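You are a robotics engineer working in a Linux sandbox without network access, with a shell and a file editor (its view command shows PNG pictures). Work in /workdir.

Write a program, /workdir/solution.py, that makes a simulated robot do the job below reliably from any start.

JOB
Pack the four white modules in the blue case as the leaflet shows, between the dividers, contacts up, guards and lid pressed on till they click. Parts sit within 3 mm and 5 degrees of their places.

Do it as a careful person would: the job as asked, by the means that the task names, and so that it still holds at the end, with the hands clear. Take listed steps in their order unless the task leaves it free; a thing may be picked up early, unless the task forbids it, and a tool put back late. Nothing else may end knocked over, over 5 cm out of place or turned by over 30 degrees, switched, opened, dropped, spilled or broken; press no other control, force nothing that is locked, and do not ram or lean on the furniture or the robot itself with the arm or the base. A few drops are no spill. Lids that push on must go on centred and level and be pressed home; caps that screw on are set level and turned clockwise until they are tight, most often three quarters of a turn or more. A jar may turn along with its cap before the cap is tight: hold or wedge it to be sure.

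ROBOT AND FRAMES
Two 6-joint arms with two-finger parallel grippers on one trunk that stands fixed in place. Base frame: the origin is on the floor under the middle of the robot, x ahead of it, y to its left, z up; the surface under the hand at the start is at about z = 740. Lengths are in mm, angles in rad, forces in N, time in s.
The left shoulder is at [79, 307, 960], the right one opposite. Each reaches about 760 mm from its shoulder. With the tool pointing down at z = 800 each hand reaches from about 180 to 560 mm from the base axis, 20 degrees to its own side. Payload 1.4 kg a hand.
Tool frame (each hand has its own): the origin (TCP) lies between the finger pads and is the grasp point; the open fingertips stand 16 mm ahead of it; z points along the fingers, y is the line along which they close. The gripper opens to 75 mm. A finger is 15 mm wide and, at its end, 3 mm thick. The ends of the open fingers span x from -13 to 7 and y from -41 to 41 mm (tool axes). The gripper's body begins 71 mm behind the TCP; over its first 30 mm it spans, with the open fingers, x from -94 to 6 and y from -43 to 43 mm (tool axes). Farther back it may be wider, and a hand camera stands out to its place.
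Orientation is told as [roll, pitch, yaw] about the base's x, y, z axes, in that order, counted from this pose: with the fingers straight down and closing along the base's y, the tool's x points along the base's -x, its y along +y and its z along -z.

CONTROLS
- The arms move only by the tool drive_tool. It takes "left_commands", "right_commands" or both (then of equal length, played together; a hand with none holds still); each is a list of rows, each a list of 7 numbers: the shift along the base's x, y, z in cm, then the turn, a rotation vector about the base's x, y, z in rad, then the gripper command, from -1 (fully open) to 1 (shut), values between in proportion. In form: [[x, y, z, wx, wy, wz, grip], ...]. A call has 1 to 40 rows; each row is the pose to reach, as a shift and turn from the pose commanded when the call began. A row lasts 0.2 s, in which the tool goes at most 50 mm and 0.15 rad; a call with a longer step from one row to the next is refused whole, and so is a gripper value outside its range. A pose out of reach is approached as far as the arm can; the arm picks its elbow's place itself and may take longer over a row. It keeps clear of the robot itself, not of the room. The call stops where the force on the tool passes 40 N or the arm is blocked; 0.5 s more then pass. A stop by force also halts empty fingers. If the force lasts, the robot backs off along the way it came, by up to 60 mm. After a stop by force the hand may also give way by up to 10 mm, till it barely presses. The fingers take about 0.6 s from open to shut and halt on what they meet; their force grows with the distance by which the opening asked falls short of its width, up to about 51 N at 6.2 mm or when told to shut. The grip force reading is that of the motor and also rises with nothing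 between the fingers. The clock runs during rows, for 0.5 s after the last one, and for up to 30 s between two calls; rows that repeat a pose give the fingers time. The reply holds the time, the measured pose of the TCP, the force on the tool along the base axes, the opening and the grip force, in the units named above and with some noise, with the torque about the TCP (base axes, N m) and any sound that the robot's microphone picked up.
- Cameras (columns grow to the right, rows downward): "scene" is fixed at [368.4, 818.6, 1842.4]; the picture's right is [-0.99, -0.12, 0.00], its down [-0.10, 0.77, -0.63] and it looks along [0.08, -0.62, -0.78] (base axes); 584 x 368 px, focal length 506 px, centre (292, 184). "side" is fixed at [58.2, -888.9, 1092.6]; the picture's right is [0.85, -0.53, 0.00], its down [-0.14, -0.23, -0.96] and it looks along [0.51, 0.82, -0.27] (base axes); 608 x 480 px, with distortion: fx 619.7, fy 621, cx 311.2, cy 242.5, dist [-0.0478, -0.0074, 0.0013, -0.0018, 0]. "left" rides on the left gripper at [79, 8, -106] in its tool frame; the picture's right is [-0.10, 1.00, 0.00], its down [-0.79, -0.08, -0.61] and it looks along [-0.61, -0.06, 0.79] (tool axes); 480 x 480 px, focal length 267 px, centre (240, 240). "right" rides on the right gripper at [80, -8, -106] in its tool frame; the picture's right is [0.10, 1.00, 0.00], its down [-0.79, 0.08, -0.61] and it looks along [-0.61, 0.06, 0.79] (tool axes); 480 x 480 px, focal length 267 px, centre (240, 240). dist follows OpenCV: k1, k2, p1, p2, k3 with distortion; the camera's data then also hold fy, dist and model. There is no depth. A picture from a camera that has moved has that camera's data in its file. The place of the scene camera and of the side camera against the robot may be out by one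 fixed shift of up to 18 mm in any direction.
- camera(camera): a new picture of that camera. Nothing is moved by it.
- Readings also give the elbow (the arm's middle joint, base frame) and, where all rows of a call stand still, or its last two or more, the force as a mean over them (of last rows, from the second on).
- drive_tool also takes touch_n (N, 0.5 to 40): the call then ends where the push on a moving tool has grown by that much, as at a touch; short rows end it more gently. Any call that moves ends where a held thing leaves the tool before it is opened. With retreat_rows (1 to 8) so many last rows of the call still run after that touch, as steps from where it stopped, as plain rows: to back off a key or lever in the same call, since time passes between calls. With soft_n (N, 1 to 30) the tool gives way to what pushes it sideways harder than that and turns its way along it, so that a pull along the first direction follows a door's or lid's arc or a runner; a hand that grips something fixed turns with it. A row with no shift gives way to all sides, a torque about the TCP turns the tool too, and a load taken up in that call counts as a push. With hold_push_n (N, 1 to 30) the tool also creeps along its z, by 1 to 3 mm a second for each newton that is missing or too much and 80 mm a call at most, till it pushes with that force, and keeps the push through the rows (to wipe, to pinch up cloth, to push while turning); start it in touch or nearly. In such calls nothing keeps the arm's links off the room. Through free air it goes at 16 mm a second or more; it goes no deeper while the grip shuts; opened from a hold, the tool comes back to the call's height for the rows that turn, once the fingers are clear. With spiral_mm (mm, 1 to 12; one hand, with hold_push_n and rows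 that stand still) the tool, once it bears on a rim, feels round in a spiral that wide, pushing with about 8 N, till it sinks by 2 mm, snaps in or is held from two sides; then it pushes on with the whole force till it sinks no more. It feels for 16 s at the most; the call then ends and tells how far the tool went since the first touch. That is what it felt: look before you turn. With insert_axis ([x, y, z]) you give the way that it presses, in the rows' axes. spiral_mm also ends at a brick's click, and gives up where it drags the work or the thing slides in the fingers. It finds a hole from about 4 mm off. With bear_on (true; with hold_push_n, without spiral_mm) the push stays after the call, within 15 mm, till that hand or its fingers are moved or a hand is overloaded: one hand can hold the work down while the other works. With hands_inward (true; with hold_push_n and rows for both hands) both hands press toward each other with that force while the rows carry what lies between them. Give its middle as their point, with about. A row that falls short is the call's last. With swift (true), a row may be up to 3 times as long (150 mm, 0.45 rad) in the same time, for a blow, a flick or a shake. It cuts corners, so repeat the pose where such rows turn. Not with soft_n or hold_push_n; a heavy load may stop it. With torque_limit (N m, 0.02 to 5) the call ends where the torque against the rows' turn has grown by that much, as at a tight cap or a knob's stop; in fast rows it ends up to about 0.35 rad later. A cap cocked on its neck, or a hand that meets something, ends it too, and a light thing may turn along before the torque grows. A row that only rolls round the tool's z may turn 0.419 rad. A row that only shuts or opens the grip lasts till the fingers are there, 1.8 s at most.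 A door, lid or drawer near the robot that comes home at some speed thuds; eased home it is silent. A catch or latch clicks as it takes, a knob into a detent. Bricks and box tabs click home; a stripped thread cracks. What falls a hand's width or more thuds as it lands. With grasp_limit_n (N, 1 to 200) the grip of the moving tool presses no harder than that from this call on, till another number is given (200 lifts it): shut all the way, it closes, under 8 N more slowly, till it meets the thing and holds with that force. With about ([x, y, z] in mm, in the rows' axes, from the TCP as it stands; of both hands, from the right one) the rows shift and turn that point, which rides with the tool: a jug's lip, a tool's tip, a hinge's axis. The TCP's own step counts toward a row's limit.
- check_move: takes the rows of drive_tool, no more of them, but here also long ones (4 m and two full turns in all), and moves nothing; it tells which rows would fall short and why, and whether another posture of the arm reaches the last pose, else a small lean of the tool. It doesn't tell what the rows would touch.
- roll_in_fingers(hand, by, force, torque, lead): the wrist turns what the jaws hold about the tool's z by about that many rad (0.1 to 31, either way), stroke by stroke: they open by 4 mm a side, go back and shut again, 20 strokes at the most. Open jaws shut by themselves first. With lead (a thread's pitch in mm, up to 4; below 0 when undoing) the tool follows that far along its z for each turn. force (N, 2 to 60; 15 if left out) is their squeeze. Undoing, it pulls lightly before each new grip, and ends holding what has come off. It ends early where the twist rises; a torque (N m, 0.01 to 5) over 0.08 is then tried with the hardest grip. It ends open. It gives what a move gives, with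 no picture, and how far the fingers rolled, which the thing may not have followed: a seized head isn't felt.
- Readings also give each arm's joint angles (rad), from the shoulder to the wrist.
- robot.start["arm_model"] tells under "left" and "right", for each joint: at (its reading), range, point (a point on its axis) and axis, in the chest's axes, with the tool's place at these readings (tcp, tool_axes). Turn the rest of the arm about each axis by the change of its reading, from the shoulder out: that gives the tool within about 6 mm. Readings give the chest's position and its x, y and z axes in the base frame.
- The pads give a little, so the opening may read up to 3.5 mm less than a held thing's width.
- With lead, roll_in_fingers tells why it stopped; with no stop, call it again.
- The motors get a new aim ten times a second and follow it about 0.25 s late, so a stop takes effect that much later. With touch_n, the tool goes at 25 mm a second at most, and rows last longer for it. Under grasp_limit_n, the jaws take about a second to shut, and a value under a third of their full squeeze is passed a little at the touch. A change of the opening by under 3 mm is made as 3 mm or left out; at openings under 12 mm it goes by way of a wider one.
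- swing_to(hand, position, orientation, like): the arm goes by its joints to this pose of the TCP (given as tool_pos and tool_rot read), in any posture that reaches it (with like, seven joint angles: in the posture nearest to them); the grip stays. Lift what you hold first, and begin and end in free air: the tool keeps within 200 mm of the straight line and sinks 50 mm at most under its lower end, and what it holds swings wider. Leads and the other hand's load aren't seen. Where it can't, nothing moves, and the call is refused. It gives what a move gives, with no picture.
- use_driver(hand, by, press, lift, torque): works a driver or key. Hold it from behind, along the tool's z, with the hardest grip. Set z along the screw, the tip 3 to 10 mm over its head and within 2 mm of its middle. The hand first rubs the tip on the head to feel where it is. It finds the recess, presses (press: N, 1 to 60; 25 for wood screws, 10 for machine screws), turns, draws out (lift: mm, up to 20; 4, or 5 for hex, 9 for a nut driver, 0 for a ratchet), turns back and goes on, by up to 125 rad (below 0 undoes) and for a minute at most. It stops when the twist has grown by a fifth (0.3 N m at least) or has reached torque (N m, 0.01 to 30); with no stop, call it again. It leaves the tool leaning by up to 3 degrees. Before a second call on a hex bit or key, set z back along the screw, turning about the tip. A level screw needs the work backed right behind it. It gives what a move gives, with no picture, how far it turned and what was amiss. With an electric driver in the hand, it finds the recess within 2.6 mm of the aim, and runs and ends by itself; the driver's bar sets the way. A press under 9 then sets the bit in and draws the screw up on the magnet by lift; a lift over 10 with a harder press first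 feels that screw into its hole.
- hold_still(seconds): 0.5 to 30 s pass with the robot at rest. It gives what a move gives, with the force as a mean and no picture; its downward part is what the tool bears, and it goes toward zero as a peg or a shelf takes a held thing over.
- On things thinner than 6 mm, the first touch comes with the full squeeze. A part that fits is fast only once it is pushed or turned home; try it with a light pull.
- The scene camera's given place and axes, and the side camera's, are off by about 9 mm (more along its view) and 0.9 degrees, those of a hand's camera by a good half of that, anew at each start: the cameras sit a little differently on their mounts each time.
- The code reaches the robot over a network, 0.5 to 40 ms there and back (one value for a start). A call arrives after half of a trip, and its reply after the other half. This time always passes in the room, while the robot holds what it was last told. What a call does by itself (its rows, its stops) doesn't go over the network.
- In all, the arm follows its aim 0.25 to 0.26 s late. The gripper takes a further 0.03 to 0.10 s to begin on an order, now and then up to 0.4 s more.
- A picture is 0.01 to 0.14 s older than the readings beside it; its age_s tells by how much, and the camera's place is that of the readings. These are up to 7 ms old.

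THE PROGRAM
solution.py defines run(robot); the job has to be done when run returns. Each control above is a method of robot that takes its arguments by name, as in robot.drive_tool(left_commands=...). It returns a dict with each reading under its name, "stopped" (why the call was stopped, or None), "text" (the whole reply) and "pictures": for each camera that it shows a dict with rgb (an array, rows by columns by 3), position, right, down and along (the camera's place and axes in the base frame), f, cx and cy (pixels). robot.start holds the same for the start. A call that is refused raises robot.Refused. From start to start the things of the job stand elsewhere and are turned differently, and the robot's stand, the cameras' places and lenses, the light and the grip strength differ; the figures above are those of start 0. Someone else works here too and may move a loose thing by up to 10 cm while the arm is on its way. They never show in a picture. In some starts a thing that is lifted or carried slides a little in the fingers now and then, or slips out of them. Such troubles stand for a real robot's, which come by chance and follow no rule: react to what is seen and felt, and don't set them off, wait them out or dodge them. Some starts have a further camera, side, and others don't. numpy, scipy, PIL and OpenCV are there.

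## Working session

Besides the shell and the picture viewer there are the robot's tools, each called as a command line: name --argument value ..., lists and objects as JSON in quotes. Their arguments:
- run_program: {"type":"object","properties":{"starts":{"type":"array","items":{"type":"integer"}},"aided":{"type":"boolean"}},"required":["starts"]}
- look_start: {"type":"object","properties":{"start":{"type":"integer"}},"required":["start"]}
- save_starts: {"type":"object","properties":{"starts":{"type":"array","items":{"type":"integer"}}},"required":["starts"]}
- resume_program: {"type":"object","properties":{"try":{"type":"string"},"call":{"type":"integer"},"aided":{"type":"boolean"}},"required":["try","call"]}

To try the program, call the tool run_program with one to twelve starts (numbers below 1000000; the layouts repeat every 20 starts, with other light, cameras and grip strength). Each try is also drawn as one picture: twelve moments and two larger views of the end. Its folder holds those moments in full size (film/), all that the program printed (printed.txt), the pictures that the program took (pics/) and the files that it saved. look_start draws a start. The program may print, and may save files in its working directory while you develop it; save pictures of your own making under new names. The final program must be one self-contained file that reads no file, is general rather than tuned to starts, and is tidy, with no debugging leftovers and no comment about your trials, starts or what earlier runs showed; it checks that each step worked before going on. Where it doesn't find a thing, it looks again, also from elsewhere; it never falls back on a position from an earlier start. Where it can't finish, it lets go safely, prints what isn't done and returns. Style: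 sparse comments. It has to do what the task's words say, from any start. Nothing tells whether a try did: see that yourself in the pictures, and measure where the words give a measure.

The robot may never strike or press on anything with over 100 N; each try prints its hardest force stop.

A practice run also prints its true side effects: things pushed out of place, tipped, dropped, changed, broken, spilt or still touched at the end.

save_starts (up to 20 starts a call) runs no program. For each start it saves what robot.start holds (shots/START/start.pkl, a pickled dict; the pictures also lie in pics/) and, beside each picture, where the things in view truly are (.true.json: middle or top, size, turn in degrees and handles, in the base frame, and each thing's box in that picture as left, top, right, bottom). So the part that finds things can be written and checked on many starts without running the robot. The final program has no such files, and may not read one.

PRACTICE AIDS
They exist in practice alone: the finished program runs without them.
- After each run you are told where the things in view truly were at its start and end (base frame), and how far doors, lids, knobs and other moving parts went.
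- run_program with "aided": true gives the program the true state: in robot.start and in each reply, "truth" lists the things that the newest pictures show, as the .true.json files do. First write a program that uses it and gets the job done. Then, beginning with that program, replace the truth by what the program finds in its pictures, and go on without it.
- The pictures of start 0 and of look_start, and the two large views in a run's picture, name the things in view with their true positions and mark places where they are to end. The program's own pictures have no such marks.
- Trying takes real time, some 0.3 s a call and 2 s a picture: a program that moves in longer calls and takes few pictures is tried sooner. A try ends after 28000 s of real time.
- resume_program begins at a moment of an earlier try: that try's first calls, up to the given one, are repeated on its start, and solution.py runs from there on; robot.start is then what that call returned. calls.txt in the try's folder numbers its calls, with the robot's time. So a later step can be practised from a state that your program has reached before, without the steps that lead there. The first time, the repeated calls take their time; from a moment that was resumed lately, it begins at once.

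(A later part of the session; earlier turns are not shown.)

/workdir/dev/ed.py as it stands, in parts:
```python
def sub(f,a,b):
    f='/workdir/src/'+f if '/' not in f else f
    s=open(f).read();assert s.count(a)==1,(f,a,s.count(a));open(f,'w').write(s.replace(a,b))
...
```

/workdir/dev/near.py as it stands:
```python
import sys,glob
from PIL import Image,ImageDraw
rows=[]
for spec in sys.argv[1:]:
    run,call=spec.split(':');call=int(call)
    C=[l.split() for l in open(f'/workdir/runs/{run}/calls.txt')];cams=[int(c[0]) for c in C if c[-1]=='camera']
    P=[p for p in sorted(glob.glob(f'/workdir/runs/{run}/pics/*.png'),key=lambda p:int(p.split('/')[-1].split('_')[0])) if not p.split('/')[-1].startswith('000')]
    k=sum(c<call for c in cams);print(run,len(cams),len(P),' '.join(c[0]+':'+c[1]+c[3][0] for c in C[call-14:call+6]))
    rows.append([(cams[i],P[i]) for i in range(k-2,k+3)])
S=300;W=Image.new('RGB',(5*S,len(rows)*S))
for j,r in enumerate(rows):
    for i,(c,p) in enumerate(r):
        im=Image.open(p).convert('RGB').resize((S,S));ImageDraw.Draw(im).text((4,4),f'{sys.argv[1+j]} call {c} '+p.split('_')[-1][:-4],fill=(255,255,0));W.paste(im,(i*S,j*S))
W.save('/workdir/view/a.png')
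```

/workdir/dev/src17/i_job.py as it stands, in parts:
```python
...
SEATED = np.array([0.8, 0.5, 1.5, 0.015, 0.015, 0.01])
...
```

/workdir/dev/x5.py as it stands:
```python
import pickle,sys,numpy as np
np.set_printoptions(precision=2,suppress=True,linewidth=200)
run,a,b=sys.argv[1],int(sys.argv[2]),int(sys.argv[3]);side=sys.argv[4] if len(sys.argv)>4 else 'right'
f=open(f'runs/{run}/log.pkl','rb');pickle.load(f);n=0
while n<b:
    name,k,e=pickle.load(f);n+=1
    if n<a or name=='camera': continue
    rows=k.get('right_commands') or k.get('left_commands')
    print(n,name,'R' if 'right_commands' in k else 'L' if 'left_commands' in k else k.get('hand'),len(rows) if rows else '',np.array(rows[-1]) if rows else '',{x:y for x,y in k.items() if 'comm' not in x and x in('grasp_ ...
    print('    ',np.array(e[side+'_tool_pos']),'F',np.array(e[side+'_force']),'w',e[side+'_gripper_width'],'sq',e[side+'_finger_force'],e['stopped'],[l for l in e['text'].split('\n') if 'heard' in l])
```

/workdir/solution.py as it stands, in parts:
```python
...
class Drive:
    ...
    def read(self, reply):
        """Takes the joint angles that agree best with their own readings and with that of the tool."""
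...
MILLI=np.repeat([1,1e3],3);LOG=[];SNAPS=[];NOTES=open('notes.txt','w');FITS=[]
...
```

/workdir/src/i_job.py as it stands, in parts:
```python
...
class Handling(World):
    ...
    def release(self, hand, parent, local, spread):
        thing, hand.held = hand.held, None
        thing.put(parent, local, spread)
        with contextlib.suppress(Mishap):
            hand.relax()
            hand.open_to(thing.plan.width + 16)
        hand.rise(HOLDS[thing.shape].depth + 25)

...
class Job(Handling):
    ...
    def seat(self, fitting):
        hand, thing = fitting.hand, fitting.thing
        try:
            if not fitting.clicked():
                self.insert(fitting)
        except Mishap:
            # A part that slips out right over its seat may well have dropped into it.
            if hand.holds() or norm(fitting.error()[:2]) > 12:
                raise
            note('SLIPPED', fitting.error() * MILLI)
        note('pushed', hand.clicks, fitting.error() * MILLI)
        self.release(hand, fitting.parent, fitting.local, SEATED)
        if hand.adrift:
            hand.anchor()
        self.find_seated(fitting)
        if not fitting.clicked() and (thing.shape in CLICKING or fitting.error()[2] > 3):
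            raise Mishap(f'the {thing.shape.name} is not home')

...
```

run_program --starts '[233,235,241,242]' --aided true

```text
start 233: the program ran to its end; ended at 801 s after 417 calls; force stops 0; side effects: none; picture: runs/043_start233/film.png
truly, at the start (base frame, mm): transit case middle [545.0, -39.0, 764.0], turned -107.0 degrees; long divider middle [545.0, 230.0, 771.0], turned -90.0 degrees; long divider middle [590.0, 230.0, 771.0], turned -90.0 degrees; cross divider middle [500.0, 230.0, 771.0], turned -90.0 degrees; white module middle [406.0, -229.0, 772.0], turned -5.0 degrees; white module middle [401.0, -294.0, 772.0], turned -12.0 degrees; white module middle [393.0, -376.0, 772.0], turned 0.0 degrees; white module middle [393.0, -459.0, 772.0], turned 23.0 degrees; contact guard middle [403.0, 29.0, 746.0], turned 17.0 degrees; contact guard middle [313.0, 92.0, 746.0], turned 12.0 degrees; contact guard middle [416.0, 144.0, 746.0], turned 0.0 degrees; contact guard middle [501.0, 343.0, 746.0], turned -105.0 degrees; case lid middle [587.0, -329.0, 773.0], turned -92.0 degrees
truly, at the end (base frame, mm): transit case middle [359.0, -29.0, 764.0], turned -99.0 degrees; long divider middle [373.0, -31.0, 767.0], turned -99.0 degrees; long divider middle [344.0, -27.0, 767.0], turned 81.0 degrees; cross divider middle [358.0, -28.0, 767.0], turned -9.0 degrees; white module middle [406.0, -229.0, 772.0], turned -5.0 degrees; white module middle [401.0, -294.0, 772.0], turned -12.0 degrees; white module middle [433.0, -227.0, 836.0], turned 32.0 degrees; white module middle [393.0, -459.0, 772.0], turned 23.0 degrees; contact guard middle [359.0, 385.0, 746.0], turned 16.0 degrees; contact guard middle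 [358.0, 266.0, 746.0], turned -7.0 degrees; contact guard middle [416.0, 144.0, 746.0], turned 0.0 degrees; contact guard middle [501.0, 343.0, 746.0], turned -105.0 degrees; case lid middle [587.0, -329.0, 773.0], turned -92.0 degrees
Stopped: a module cannot be found. Not packed: 4 x module, 4 x guard, 1 x lid

start 235: the program ran to its end; ended at 1252 s after 792 calls; force stops 0; side effects: none; picture: runs/043_start235/film.png
truly, at the start (base frame, mm): transit case middle [462.0, -311.0, 764.0], turned -75.0 degrees; long divider middle [495.0, -20.0, 771.0], turned -90.0 degrees; long divider middle [540.0, -20.0, 771.0], turned -90.0 degrees; cross divider middle [450.0, -20.0, 771.0], turned -90.0 degrees; white module middle [284.0, -401.0, 772.0], turned 31.0 degrees; white module middle [268.0, -521.0, 772.0], turned -7.0 degrees; white module middle [388.0, -617.0, 772.0], turned 7.0 degrees; white module middle [363.0, -688.0, 772.0], turned 172.0 degrees; contact guard middle [307.0, -201.0, 746.0], turned 8.0 degrees; contact guard middle [334.0, -81.0, 746.0], turned -30.0 degrees; contact guard middle [342.0, 3.0, 746.0], turned -22.0 degrees; contact guard middle [440.0, 122.0, 746.0], turned -141.0 degrees; case lid middle [559.0, -594.0, 773.0], turned -89.0 degrees
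truly, at the end (base frame, mm): transit case middle [347.0, -27.0, 764.0], turned -91.0 degrees; long divider middle [333.0, -27.0, 767.0], turned -91.0 degrees; long divider middle [361.0, -26.0, 767.0], turned -91.0 degrees; cross divider middle [347.0, -26.0, 767.0], turned -180.0 degrees; white module middle [378.0, -78.0, 776.0], turned 89.0 degrees; white module middle [312.0, -76.0, 776.0], turned 89.0 degrees; white module middle [365.0, -370.0, 756.0], turned -116.0 degrees; white module middle [363.0, -688.0, 772.0], turned 172.0 degrees; contact guard middle [244.0, -689.0, 746.0], turned -64.0 degrees; contact guard middle [369.0, 263.0, 746.0], turned -7.0 degrees; contact guard middle [488.0, 240.0, 746.0], turned -9.0 degrees; contact guard middle [288.0, 185.0, 746.0], turned 151.0 degrees; case lid middle [559.0, -594.0, 773.0], turned -89.0 degrees
Stopped: the right arm did not get to its aim. Not packed: 2 x module, 4 x guard, 1 x lid

start 241: the program ran to its end; ended at 1731 s after 1128 calls; force stops 0; side effects: none; picture: runs/043_start241/film.png
truly, at the start (base frame, mm): transit case middle [585.0, -105.0, 764.0], turned -152.0 degrees; long divider middle [595.0, 180.0, 771.0], turned -90.0 degrees; long divider middle [640.0, 180.0, 771.0], turned -90.0 degrees; cross divider middle [550.0, 180.0, 771.0], turned -90.0 degrees; white module middle [389.0, -211.0, 772.0], turned 7.0 degrees; white module middle [439.0, -289.0, 772.0], turned 3.0 degrees; white module middle [417.0, -394.0, 772.0], turned -6.0 degrees; white module middle [445.0, -466.0, 772.0], turned 26.0 degrees; contact guard middle [384.0, -20.0, 746.0], turned -27.0 degrees; contact guard middle [373.0, 119.0, 746.0], turned -115.0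 degrees; contact guard middle [454.0, 205.0, 746.0], turned 10.0 degrees; contact guard middle [355.0, 236.0, 746.0], turned -11.0 degrees; case lid middle [602.0, -377.0, 773.0], turned -93.0 degrees
truly, at the end (base frame, mm): transit case middle [423.0, 120.0, 764.0], turned -55.0 degrees; long divider middle [434.0, 127.0, 767.0], turned 125.0 degrees; long divider middle [411.0, 111.0, 767.0], turned 125.0 degrees; cross divider middle [422.0, 119.0, 767.0], turned -146.0 degrees; white module middle [423.0, 59.0, 776.0], turned 125.0 degrees; white module middle [421.0, 179.0, 776.0], turned -56.0 degrees; white module middle [538.0, 307.0, 758.0], turned -171.0 degrees; white module middle [478.0, 97.0, 776.0], turned 124.0 degrees; contact guard middle [493.0, 404.0, 746.0], turned 43.0 degrees; contact guard middle [353.0, 360.0, 746.0], turned -168.0 degrees; contact guard middle [448.0, 273.0, 746.0], turned -6.0 degrees; contact guard middle [534.0, 335.0, 760.0], turned 9.0 degrees; case lid middle [602.0, -377.0, 773.0], turned -93.0 degrees
Stopped: a guard cannot be found. Not packed: 4 x guard, 1 x lid

start 242: the program ran to its end; ended at 1550 s after 1013 calls; force stops 0; side effects: none; picture: runs/043_start242/film.png
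truly, at the start (base frame, mm): transit case middle [594.0, -58.0, 764.0], turned -102.0 degrees; long divider middle [595.0, 230.0, 771.0], turned -90.0 degrees; long divider middle [640.0, 230.0, 771.0], turned -90.0 degrees; cross divider middle [550.0, 230.0, 771.0], turned -90.0 degrees; white module middle [392.0, -204.0, 772.0], turned 10.0 degrees; white module middle [483.0, -273.0, 772.0], turned 7.0 degrees; white module middle [483.0, -360.0, 772.0], turned -168.0 degrees; white module middle [373.0, -436.0, 772.0], turned -1.0 degrees; contact guard middle [466.0, 48.0, 746.0], turned 1.0 degrees; contact guard middle [368.0, 85.0, 746.0], turned 7.0 degrees; contact guard middle [431.0, 217.0, 746.0], turned -20.0 degrees; contact guard middle [419.0, 302.0, 746.0], turned 19.0 degrees; case lid middle [625.0, -330.0, 773.0], turned -92.0 degrees
truly, at the end (base frame, mm): transit case middle [332.0, 300.0, 764.0], turned -8.0 degrees; long divider middle [333.0, 314.0, 767.0], turned 172.0 degrees; long divider middle [329.0, 285.0, 767.0], turned 172.0 degrees; cross divider middle [331.0, 300.0, 767.0], turned -99.0 degrees; white module middle [277.0, 273.0, 776.0], turned 172.0 degrees; white module middle [390.0, 258.0, 798.0], turned 173.0 degrees; white module middle [287.0, 338.0, 776.0], turned -8.0 degrees; white module middle [387.0, 324.0, 776.0], turned 172.0 degrees; contact guard middle [466.0, 427.0, 746.0], turned 17.0 degrees; contact guard middle [277.0, 273.0, 805.0], turned -8.0 degrees; contact guard middle [371.0, 261.0, 819.0], turned -7.0 degrees; contact guard middle [287.0, 338.0, 805.0], turned -8.0 degrees; case lid middle [625.0, -330.0, 773.0], turned -92.0 degrees
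Stopped: a guard cannot be found. Not packed: 2 x guard, 1 x lid
```

```bash
cd /workdir; for s in 233 235; do echo "== $s"; grep "INJECT\|LETFALL\|MISHAP\|DROPPED\|TURN\|FLIP\|STOPPED\|PACK\|SLIDE\|ASIDE\|RAKE\|SLIPPED\|TEXT" runs/043_start$s/notes.txt | grep -v "MISHAP injected" | cut -c1-130; done
```

```text
== 233
34 SLIDE right [[540.38 -39.27   1.28] [442.69 -32.13   1.35] [345.   -25.     1.42]] [guard guard]
34 ASIDE guard left [306.53  93.34] [350. 270.] [0. 0. 0.]
55 SLIDE right [[539.55 -38.12   1.28] [442.28 -31.56   1.35] [345.   -25.     1.42]] [guard]
55 ASIDE guard left [395.71  30.4 ] [290. 370.] [0. 0. 0.]
59 MISHAP the guard is not where it was
61 SLIDE right [[538.75 -35.64   1.29] [441.88 -30.32   1.35] [345.   -25.     1.42]] [guard]
61 ASIDE guard left [303.91  38.69] [350. 390.] [0. 0. 0.]
71 INJECT left None close pick set_aside fetch_case attempt work _run
77 SLIDE right [[538.73 -35.59   1.29] [441.86 -30.29   1.35] [345.   -25.     1.42]] [guard]
77 ASIDE guard left [303.85  38.67] [350. 390.] [0. 0. 0.]
93 INJECT left guard sink put_down set_aside fetch_case attempt work _run
109 SLIDE right [[538.75 -35.81   1.29] [441.88 -30.4    1.35] [345.   -25.     1.42]] []
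121 INJECT right None close pick fetch_case attempt work _run run
127 SLIDE right [[537.09 -37.89   1.28] [441.04 -31.44   1.35] [345.   -25.     1.42]] []
142 INJECT right None relax release release_on_bench fetch_case attempt work _run
148 PACK long divider left [581.24 232.91 748.29] [-0.   -0.11  3.14]
207 PACK long divider left [535.36 232.95 748.23] [0. 0. 0.]
232 INJECT left long divider close draw_out pick take pack attempt work
265 PACK cross divider left [490.1  233.32 748.61] [0. 0. 0.]
332 PACK module right [ 387.13 -375.98  740.14] [0. 0. 0.]
344 LETFALL [ 425.16 -227.51  834.36]
347 DROPPED module [ 425.72 -226.8   838.65]
413 MISHAP a module cannot be found
== 235
31 INJECT left None follow follow travel travel go look_out survey
35 SLIDE right [[ 467.19 -306.95   -1.28] [ 361.1  -200.97   -1.43] [ 345.     -5.     -1.57]] [guard guard guard guard]
35 ASIDE guard left [335.19 -78.31] [360. 250.] [0. 0. 0.]
44 INJECT left None close pick set_aside fetch_case attempt work _run
50 SLIDE right [[ 467.04 -303.03   -1.27] [ 326.02 -154.01   -1.42] [ 345.     -5.     -1.57]] [guard guard guard guard]
50 ASIDE guard left [332.94 -75.6 ] [360. 270.] [0. 0. 0.]
68 SLIDE right [[ 467.08 -303.04   -1.27] [ 326.04 -154.02   -1.42] [ 345.     -5.     -1.57]] [guard guard guard]
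68 ASIDE guard left [338.55   9.05] [480. 250.] [0. 0. 0.]
90 SLIDE right [[ 466.82 -301.64   -1.27] [ 325.91 -153.32   -1.42] [ 345.     -5.     -1.57]] [guard guard]
90 ASIDE guard left [432.11 131.64] [280. 190.] [0. 0. 0.]
112 SLIDE right [[ 466.81 -301.48   -1.27] [ 356.9  -198.24   -1.42] [ 337.     -5.     -1.57]] [guard]
112 ASIDE guard right [ 308.82 -196.39] [ 260. -690.] [0. 0. 0.]
131 INJECT right None relax release release_on_bench put_down set_aside fetch_case attempt
134 SLIDE right [[ 466.03 -301.77   -1.27] [ 356.51 -198.38   -1.42] [ 337.     -5.     -1.57]] []
149 INJECT right None close pick fetch_case attempt work _run run
156 SLIDE right [[ 466.55 -301.67   -1.27] [ 356.77 -198.34   -1.42] [ 337.     -5.     -1.57]] []
171 INJECT right None open_to release release_on_bench fetch_case attempt work _run
176 PACK long divider right [537.28  -7.32 748.4 ] [-0.43  0.32 -3.07]
220 INJECT right long divider sink enter insert seat pack attempt work
248 PACK long divider right [491.38  -9.1  748.47] [-0.22  0.22 -3.12]
285 INJECT right long divider bear feed insert seat pack attempt work
312 INJECT right None open_to release seat pack attempt work _run
317 PACK cross divider right [446.36 -11.15 748.84] [-0.   -0.05  3.14]
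421 INJECT right cross divider bear feed insert seat pack attempt work
479 PACK module right [ 290.95 -396.56  739.95] [0. 0. 0.]
525 PACK module right [ 279.35 -517.33  739.99] [0. 0. 0.]
549 INJECT right module nudge align enter insert seat pack attempt
574 PACK module right [ 402.85 -611.24  740.09] [ 0.   -0.14  0.  ]
583 INJECT right None sink pick take pack attempt work _run
586 PACK module right [ 402.42 -611.08  740.09] [ 0.   -0.14  0.  ]
594 INJECT right None sink pick take pack attempt work _run
599 PACK module right [ 402.35 -611.01  740.07] [ 0.   -0.14  0.  ]
611 LETFALL [ 473.18 -501.12  827.83]
615 DROPPED module [ 472.85 -500.97  827.8 ]
622 TURN 2 2 right [ 405.35 -545.04] [ 360. -270.] [ 0.  0. -1.]
649 TURN 2 3 right [ 357.95 -271.32] [ 360. -270.] [-0.64  0.   -0.77]
659 INJECT right None sink pick stand_up regain attempt work _run
664 TURN 2 3 right [ 358.49 -271.66] [ 360. -270.] [-0.64  0.   -0.77]
679 STOPPED stopped in row 16 (right hand): the held thing left the tool; the commanded pose is now the measured one
679 MISHAP the right arm did not get to its aim
679 DROPPED module [ 358.13 -269.59  821.65]
686 FLIP
688 TURN 1 2 right [ 341.93 -267.8 ] [ 360. -250.] [-0.64  0.   -0.77]
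701 STOPPED stopped in row 10 (right hand): the held thing left the tool; the commanded pose is now the measured one
701 MISHAP the right arm did not get to its aim
703 DROPPED module [ 373.48 -230.23  855.51]
708 FLIP
710 TURN 1 2 right [ 347.39 -275.23] [ 360. -250.] [-0.64  0.   -0.77]
717 INJECT right None sink pick stand_up regain attempt work _run
722 TURN 1 2 right [ 347.77 -274.93] [ 380. -270.] [-0.74  0.   -0.67]
734 STOPPED stopped in row 12 (right hand): the held thing left the tool; the commanded pose is now the measured one
734 MISHAP the right arm did not get to its aim
736 DROPPED module [ 375.11 -237.2   867.31]
741 FLIP
743 TURN 1 2 right [ 336.37 -298.38] [ 360. -250.] [ 0.64  0.   -0.77]
755 INJECT right None close pick stand_up regain attempt work _run
761 TURN 1 2 right [ 337.94 -297.36] [ 360. -250.] [ 0.64  0.   -0.77]
776 STOPPED stopped in row 13 (right hand): the held thing left the tool; the commanded pose is now the measured one
776 MISHAP the right arm did not get to its aim
```

```bash
cd /workdir && for s in 241 242; do echo "== $s"; grep "INJECT\|LETFALL\|MISHAP\|DROPPED\|TURN\|FLIP\|STOPPED\|PACK\|SLIDE\|ASIDE\|RAKE\|SLIPPED\|TEXT" runs/043_start$s/notes.txt | grep -v "MISHAP injected" | cut -c1-130; done
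```

```text
== 241
32 SLIDE right [[590.78 -96.08   0.51] [478.39 -50.54   1.04] [366.    -5.     1.57]] [guard guard]
32 ASIDE guard left [375.46 125.52] [350. 370.] [0. 0. 0.]
52 SLIDE right [[590.42 -94.37   0.51] [478.21 -49.68   1.04] [366.    -5.     1.57]] [guard]
52 ASIDE guard left [387.6  -12.77] [490. 350.] [0. 0. 0.]
76 SLIDE right [[590.54 -91.89   0.52] [478.27 -48.44   1.04] [366.    -5.     1.57]] []
88 INJECT right None close pick fetch_case attempt work _run run
93 SLIDE right [[590.22 -91.9    0.52] [478.11 -48.45   1.04] [366.    -5.     1.57]] []
113 PACK long divider left [641.87 195.97 748.56] [-0.   -0.49  3.1 ]
183 PACK long divider left [595.56 194.03 748.62] [-0.   -0.27  3.13]
247 PACK cross divider left [550.08 193.12 749.06] [0.   0.   3.14]
312 PACK module right [ 427.29 -385.47  740.09] [0. 0. 0.]
354 INJECT right None follow follow rise release seat pack attempt
369 INJECT right None close pick take pack attempt work _run
414 PACK module right [ 447.25 -281.34  740.03] [ 0.   -0.14  0.  ]
421 INJECT right None sink pick take pack attempt work _run
424 PACK module right [ 447.31 -281.5   740.06] [ 0.   -0.14  0.  ]
431 INJECT right None sink pick take pack attempt work _run
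436 PACK module right [ 447.39 -281.58  740.02] [ 0.   -0.14  0.  ]
452 LETFALL [ 450.27 -179.07  837.92]
456 DROPPED module [ 446.74 -174.9   841.38]
461 FLIP
463 TURN 1 2 right [ 588.17 -143.8 ] [ 350. -550.] [-0.53  0.   -0.85]
474 INJECT right None sink pick stand_up regain attempt work _run
479 TURN 1 2 right [ 589.01 -143.92] [ 350. -550.] [-0.53  0.   -0.85]
510 TURN 2 3 right [ 352.37 -549.66] [ 350. -550.] [-0.64  0.   -0.77]
522 INJECT right None close pick stand_up regain attempt work _run
528 TURN 2 3 right [ 351.91 -549.59] [ 350. -550.] [-0.64  0.   -0.77]
555 PACK module right [ 351.01 -552.44  740.08] [ 0.   -0.14  0.  ]
562 INJECT right None sink pick take pack attempt work _run
567 PACK module right [ 351.08 -552.26  740.15] [ 0.   -0.14  0.  ]
574 INJECT right None sink pick take pack attempt work _run
579 PACK module right [ 351.01 -552.24  740.18] [ 0.   -0.14  0.  ]
610 PACK module right [ 394.5  -204.52  739.85] [0. 0. 0.]
643 PACK module right [ 455.67 -459.35  740.13] [0. 0. 0.]
689 PACK guard left [353.47 244.75 739.94] [0. 0. 0.]
704 INJECT left None close pick take pack attempt work _run
708 PACK guard left [353.48 244.7  739.96] [0. 0. 0.]
743 TEXT heard: snap
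746 INJECT left None follow follow rise release seat pack attempt
762 INJECT left None close pick take pack attempt work _run
779 INJECT left None close pick take pack attempt work _run
943 MISHAP the guard does not go home
1054 MISHAP the guard does not go home
1055 STOPPED stopped in row 24 (left hand): the held thing left the tool; the commanded pose is now the measured one
1055 MISHAP the left arm did not get to its aim
1057 DROPPED guard [470.16 345.39 838.66]
1124 MISHAP a guard cannot be found
== 242
28 SLIDE right [[594.62 -58.03   1.37] [480.31 -31.52   1.47] [366.    -5.     1.57]] [guard guard]
28 ASIDE guard left [369.34  85.73] [350. 410.] [0. 0. 0.]
46 INJECT left guard sink put_down set_aside fetch_case attempt work _run
59 SLIDE right [[595.71 -59.31   1.36] [480.85 -32.15   1.47] [366.    -5.     1.57]] [guard]
59 ASIDE guard left [467.94  47.33] [470. 430.] [ 0.   -0.14  0.  ]
81 INJECT left None open_to release release_on_bench put_down set_aside fetch_case attempt
83 SLIDE right [[595.27 -57.94   1.36] [480.64 -31.47   1.47] [366.    -5.     1.57]] []
95 INJECT right None close pick fetch_case attempt work _run run
102 SLIDE right [[593.39 -60.16   1.36] [479.7  -32.58   1.46] [366.    -5.     1.57]] []
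118 PACK long divider left [644.08 227.7  748.47] [-0.   -0.55  3.09]
161 INJECT left long divider close draw_out pick take pack attempt work
198 PACK long divider left [598.57 226.45 748.4 ] [-0.   -0.27  3.13]
210 INJECT left None close pinch pick take pack attempt work
214 PACK long divider left [598.22 225.94 748.76] [-0.   -0.27  3.13]
275 PACK cross divider left [553.2  226.5  748.84] [0.   0.   3.14]
345 PACK module right [ 390.1  -207.23  739.91] [0. 0. 0.]
390 PACK module right [ 480.54 -363.85  740.02] [ 0.   -0.14  0.  ]
398 INJECT right None sink pick take pack attempt work _run
401 PACK module right [ 480.33 -363.78  740.  ] [ 0.   -0.14  0.  ]
443 PACK module right [ 480.75 -276.67  739.94] [0. 0. 0.]
456 INJECT right None close pick take pack attempt work _run
460 PACK module right [ 480.03 -276.75  739.93] [0. 0. 0.]
491 INJECT right None open_to release seat pack attempt work _run
496 PACK module right [ 368.22 -440.2   740.07] [0. 0. 0.]
509 LETFALL [ 455.35 -211.35  835.57]
510 TEXT heard: thud
512 DROPPED module [ 462.01 -212.81  843.65]
518 PACK module right [ 441.14 -206.73  740.  ] [0. 0. 0.]
557 PACK guard left [349.69 406.25 740.01] [0. 0. 0.]
616 TEXT heard: snap
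621 PACK guard left [422.6  300.4  739.36] [0. 0. 0.]
630 INJECT left None close pick take pack attempt work _run
634 PACK guard left [422.63 300.32 739.46] [0. 0. 0.]
670 INJECT left guard bear push press insert seat pack attempt
704 TEXT heard: snap
709 PACK guard left [433.38 215.06 739.33] [0. 0. 0.]
746 TEXT heard: snap
749 INJECT left None follow follow rise release seat pack attempt
795 INJECT left guard bear push press insert seat pack attempt
926 INJECT left guard nudge align enter insert seat pack attempt
939 PACK guard left [356.8  261.83 740.  ] [0. 0. 0.]
943 MISHAP the guard is not where it was
1009 MISHAP a guard cannot be found
```

```bash
cd /workdir && cat > /tmp/e.py <<'E'
exec(open('dev/ed.py').read())
sub('i_job.py','''        self.release(hand, fitting.parent, fitting.local, SEATED)
        if hand.adrift:
''','''        # A stop on the way out is no reason to take the part up again.
        with contextlib.suppress(Mishap):
            self.release(hand, fitting.parent, fitting.local, SEATED)
        if hand.adrift:
''')
E
python3 /tmp/e.py; python3 dev/build.py; python3 - <<'E'
import ast,re
s=open('/workdir/solution.py').read();t=ast.parse(s)
print(len(s.split('\n')),'lines; longest',max(map(len,s.split('\n'))),'note' ,re.findall(r'\bnote\(|MILLI|open\(',s))
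names=[n.id for n in ast.walk(t) if isinstance(n,ast.Name)]+[n.attr for n in ast.walk(t) if isinstance(n,ast.Attribute)]
for n in ast.walk(t):
    if isinstance(n,(ast.FunctionDef,ast.ClassDef)) and n.name not in names and not n.name.startswith('__'): print('unused def',n.name)
    if isinstance(n,ast.Name) and isinstance(n.ctx,ast.Store) and names.count(n.id)==1: print('unused name',n.id,n.lineno)
E
python3 -c "import solution"; ls -ld --time-style=full-iso runs/037* runs/038* runs/043* | awk '{print $7,$9}' | cut -c1-8,19- | tr '\n' ' '; echo; python3 dev/x5.py 043_start235 696 702; python3 dev/x5.py 043_start235 731 734;  python3 dev/near.py 043_start235:701 043_start235:734
```

```text
1865 lines; longest 120 note []
02:07:54 runs/037_start185 02:07:43 runs/037_start192 02:07:29 runs/037_start200 02:07:26 runs/037_start205 02:07:00 runs/037_start214 02:07:37 runs/037_start216 02:07:55 runs/037_start218 02:07:00 runs/037_start220 02:07:20 runs/037_start225 02:07:59 runs/037_start228 02:36:55 runs/038_start232 02:35:52 runs/038_start233 02:38:53 runs/038_start234 02:38:51 runs/038_start235 02:35:30 runs/038_start236 02:29:20 runs/038_start237 02:38:01 runs/038_start238 02:36:47 runs/038_start239 02:35:08 runs/038_start240 02:38:31 runs/038_start241 02:38:17 runs/038_start242 02:37:46 runs/038_start243 06:52:23 runs/043_start233 06:57:49 runs/043_start235 07:08:30 runs/043_start241 07:08:19 runs/043_start242 
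696 drive_tool R 3 [-0.12  0.03 -0.17  0.    0.01  0.   -1.  ] {}
     [ 321.9 -297.4  791. ] F [0.2 0.  1.1] w 74.7 sq 0.0 None []
697 drive_tool R 3 [-0.06  0.02 -0.09  0.    0.   -0.   -1.  ] {}
     [ 322.1 -296.4  790.7] F [-0.8 -0.2  0.9] w 74.7 sq 0.1 None []
698 drive_tool R 3 [ 0.36 -0.06  0.34 -0.01 -0.02 -0.   -1.  ] {}
     [ 322.3 -297.4  790.8] F [-0.7  1.3  0.7] w 74.7 sq 0.0 None []
699 drive_tool R 2 [0. 0. 0. 0. 0. 0. 1.] {'grasp_limit_n': 40}
     [ 322.3 -297.1  790.8] F [-0.4  0.9  0. ] w 31.8 sq 34.7 None []
700 drive_tool R 2 [0. 0. 0. 0. 0. 0. 1.] {'grasp_limit_n': 40}
     [ 322.3 -297.1  790.8] F [-0.9  0.5 -0.9] w 31.8 sq 34.8 None []
701 drive_tool R 40 [ 0.71  2.34 16.48  0.49  1.28 -1.16  1.  ] {}
     [ 325.6 -297.9  874.2] F [ 0.4  0.3 -0.7] w 5.5 sq 0.1 stopped in row 10 (right hand): the held thing left the tool; the commanded pose is now the measured one []
702 swing_to left   {}
     [ 325.1 -297.7  874. ] F [ 0.2 -0.2 -0.1] w 0.0 sq 16.7 None []
731 drive_tool R 3 [ 0.29 -0.22  0.43 -0.01 -0.02  0.   -1.  ] {}
     [ 331.7 -312.3  794.3] F [ 0.1 -0.6 -1.1] w 74.7 sq 0.0 None []
732 drive_tool R 2 [0. 0. 0. 0. 0. 0. 1.] {'grasp_limit_n': 40}
     [ 331.6 -312.2  794.5] F [-0.1  0.   0. ] w 31.8 sq 34.4 None []
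733 drive_tool R 2 [0. 0. 0. 0. 0. 0. 1.] {'grasp_limit_n': 40}
     [ 331.6 -312.3  794.5] F [ 0.7 -0.2  0.3] w 31.8 sq 35.0 None []
734 drive_tool R 40 [-1.95  1.87 14.89 -0.53 -0.88  1.13  1.  ] {}
     [ 331.4 -312.3  890.2] F [ 0.1  0.  -2.6] w 0.0 sq 10.2 stopped in row 12 (right hand): the held thing left the tool; the commanded pose is now the measured one []
043_start235 162 162 688:1029.1c 689:1035.7d 690:1035.7c 691:1039.0d 692:1039.0c 693:1041.9d 694:1043.0d 695:1044.2d 696:1045.3d 697:1046.5d 698:1047.6d 699:1050.0d 700:1050.9d 701:1053.6d 702:1054.3s 703:1055.7d 704:1056.4s 705:1057.6d 706:1061.9d 707:1065.5d
043_start235 162 162 721:1099.0s 722:1100.3d 723:1108.2d 724:1108.2c 725:1110.5d 726:1110.5c 727:1113.5d 728:1114.7d 729:1115.9d 730:1117.1d 731:1118.2d 732:1121.1d 733:1122.0d 734:1125.3d 735:1126.1s 736:1127.4d 737:1128.2s 738:1129.3d 739:1136.3d 740:1139.9d
```

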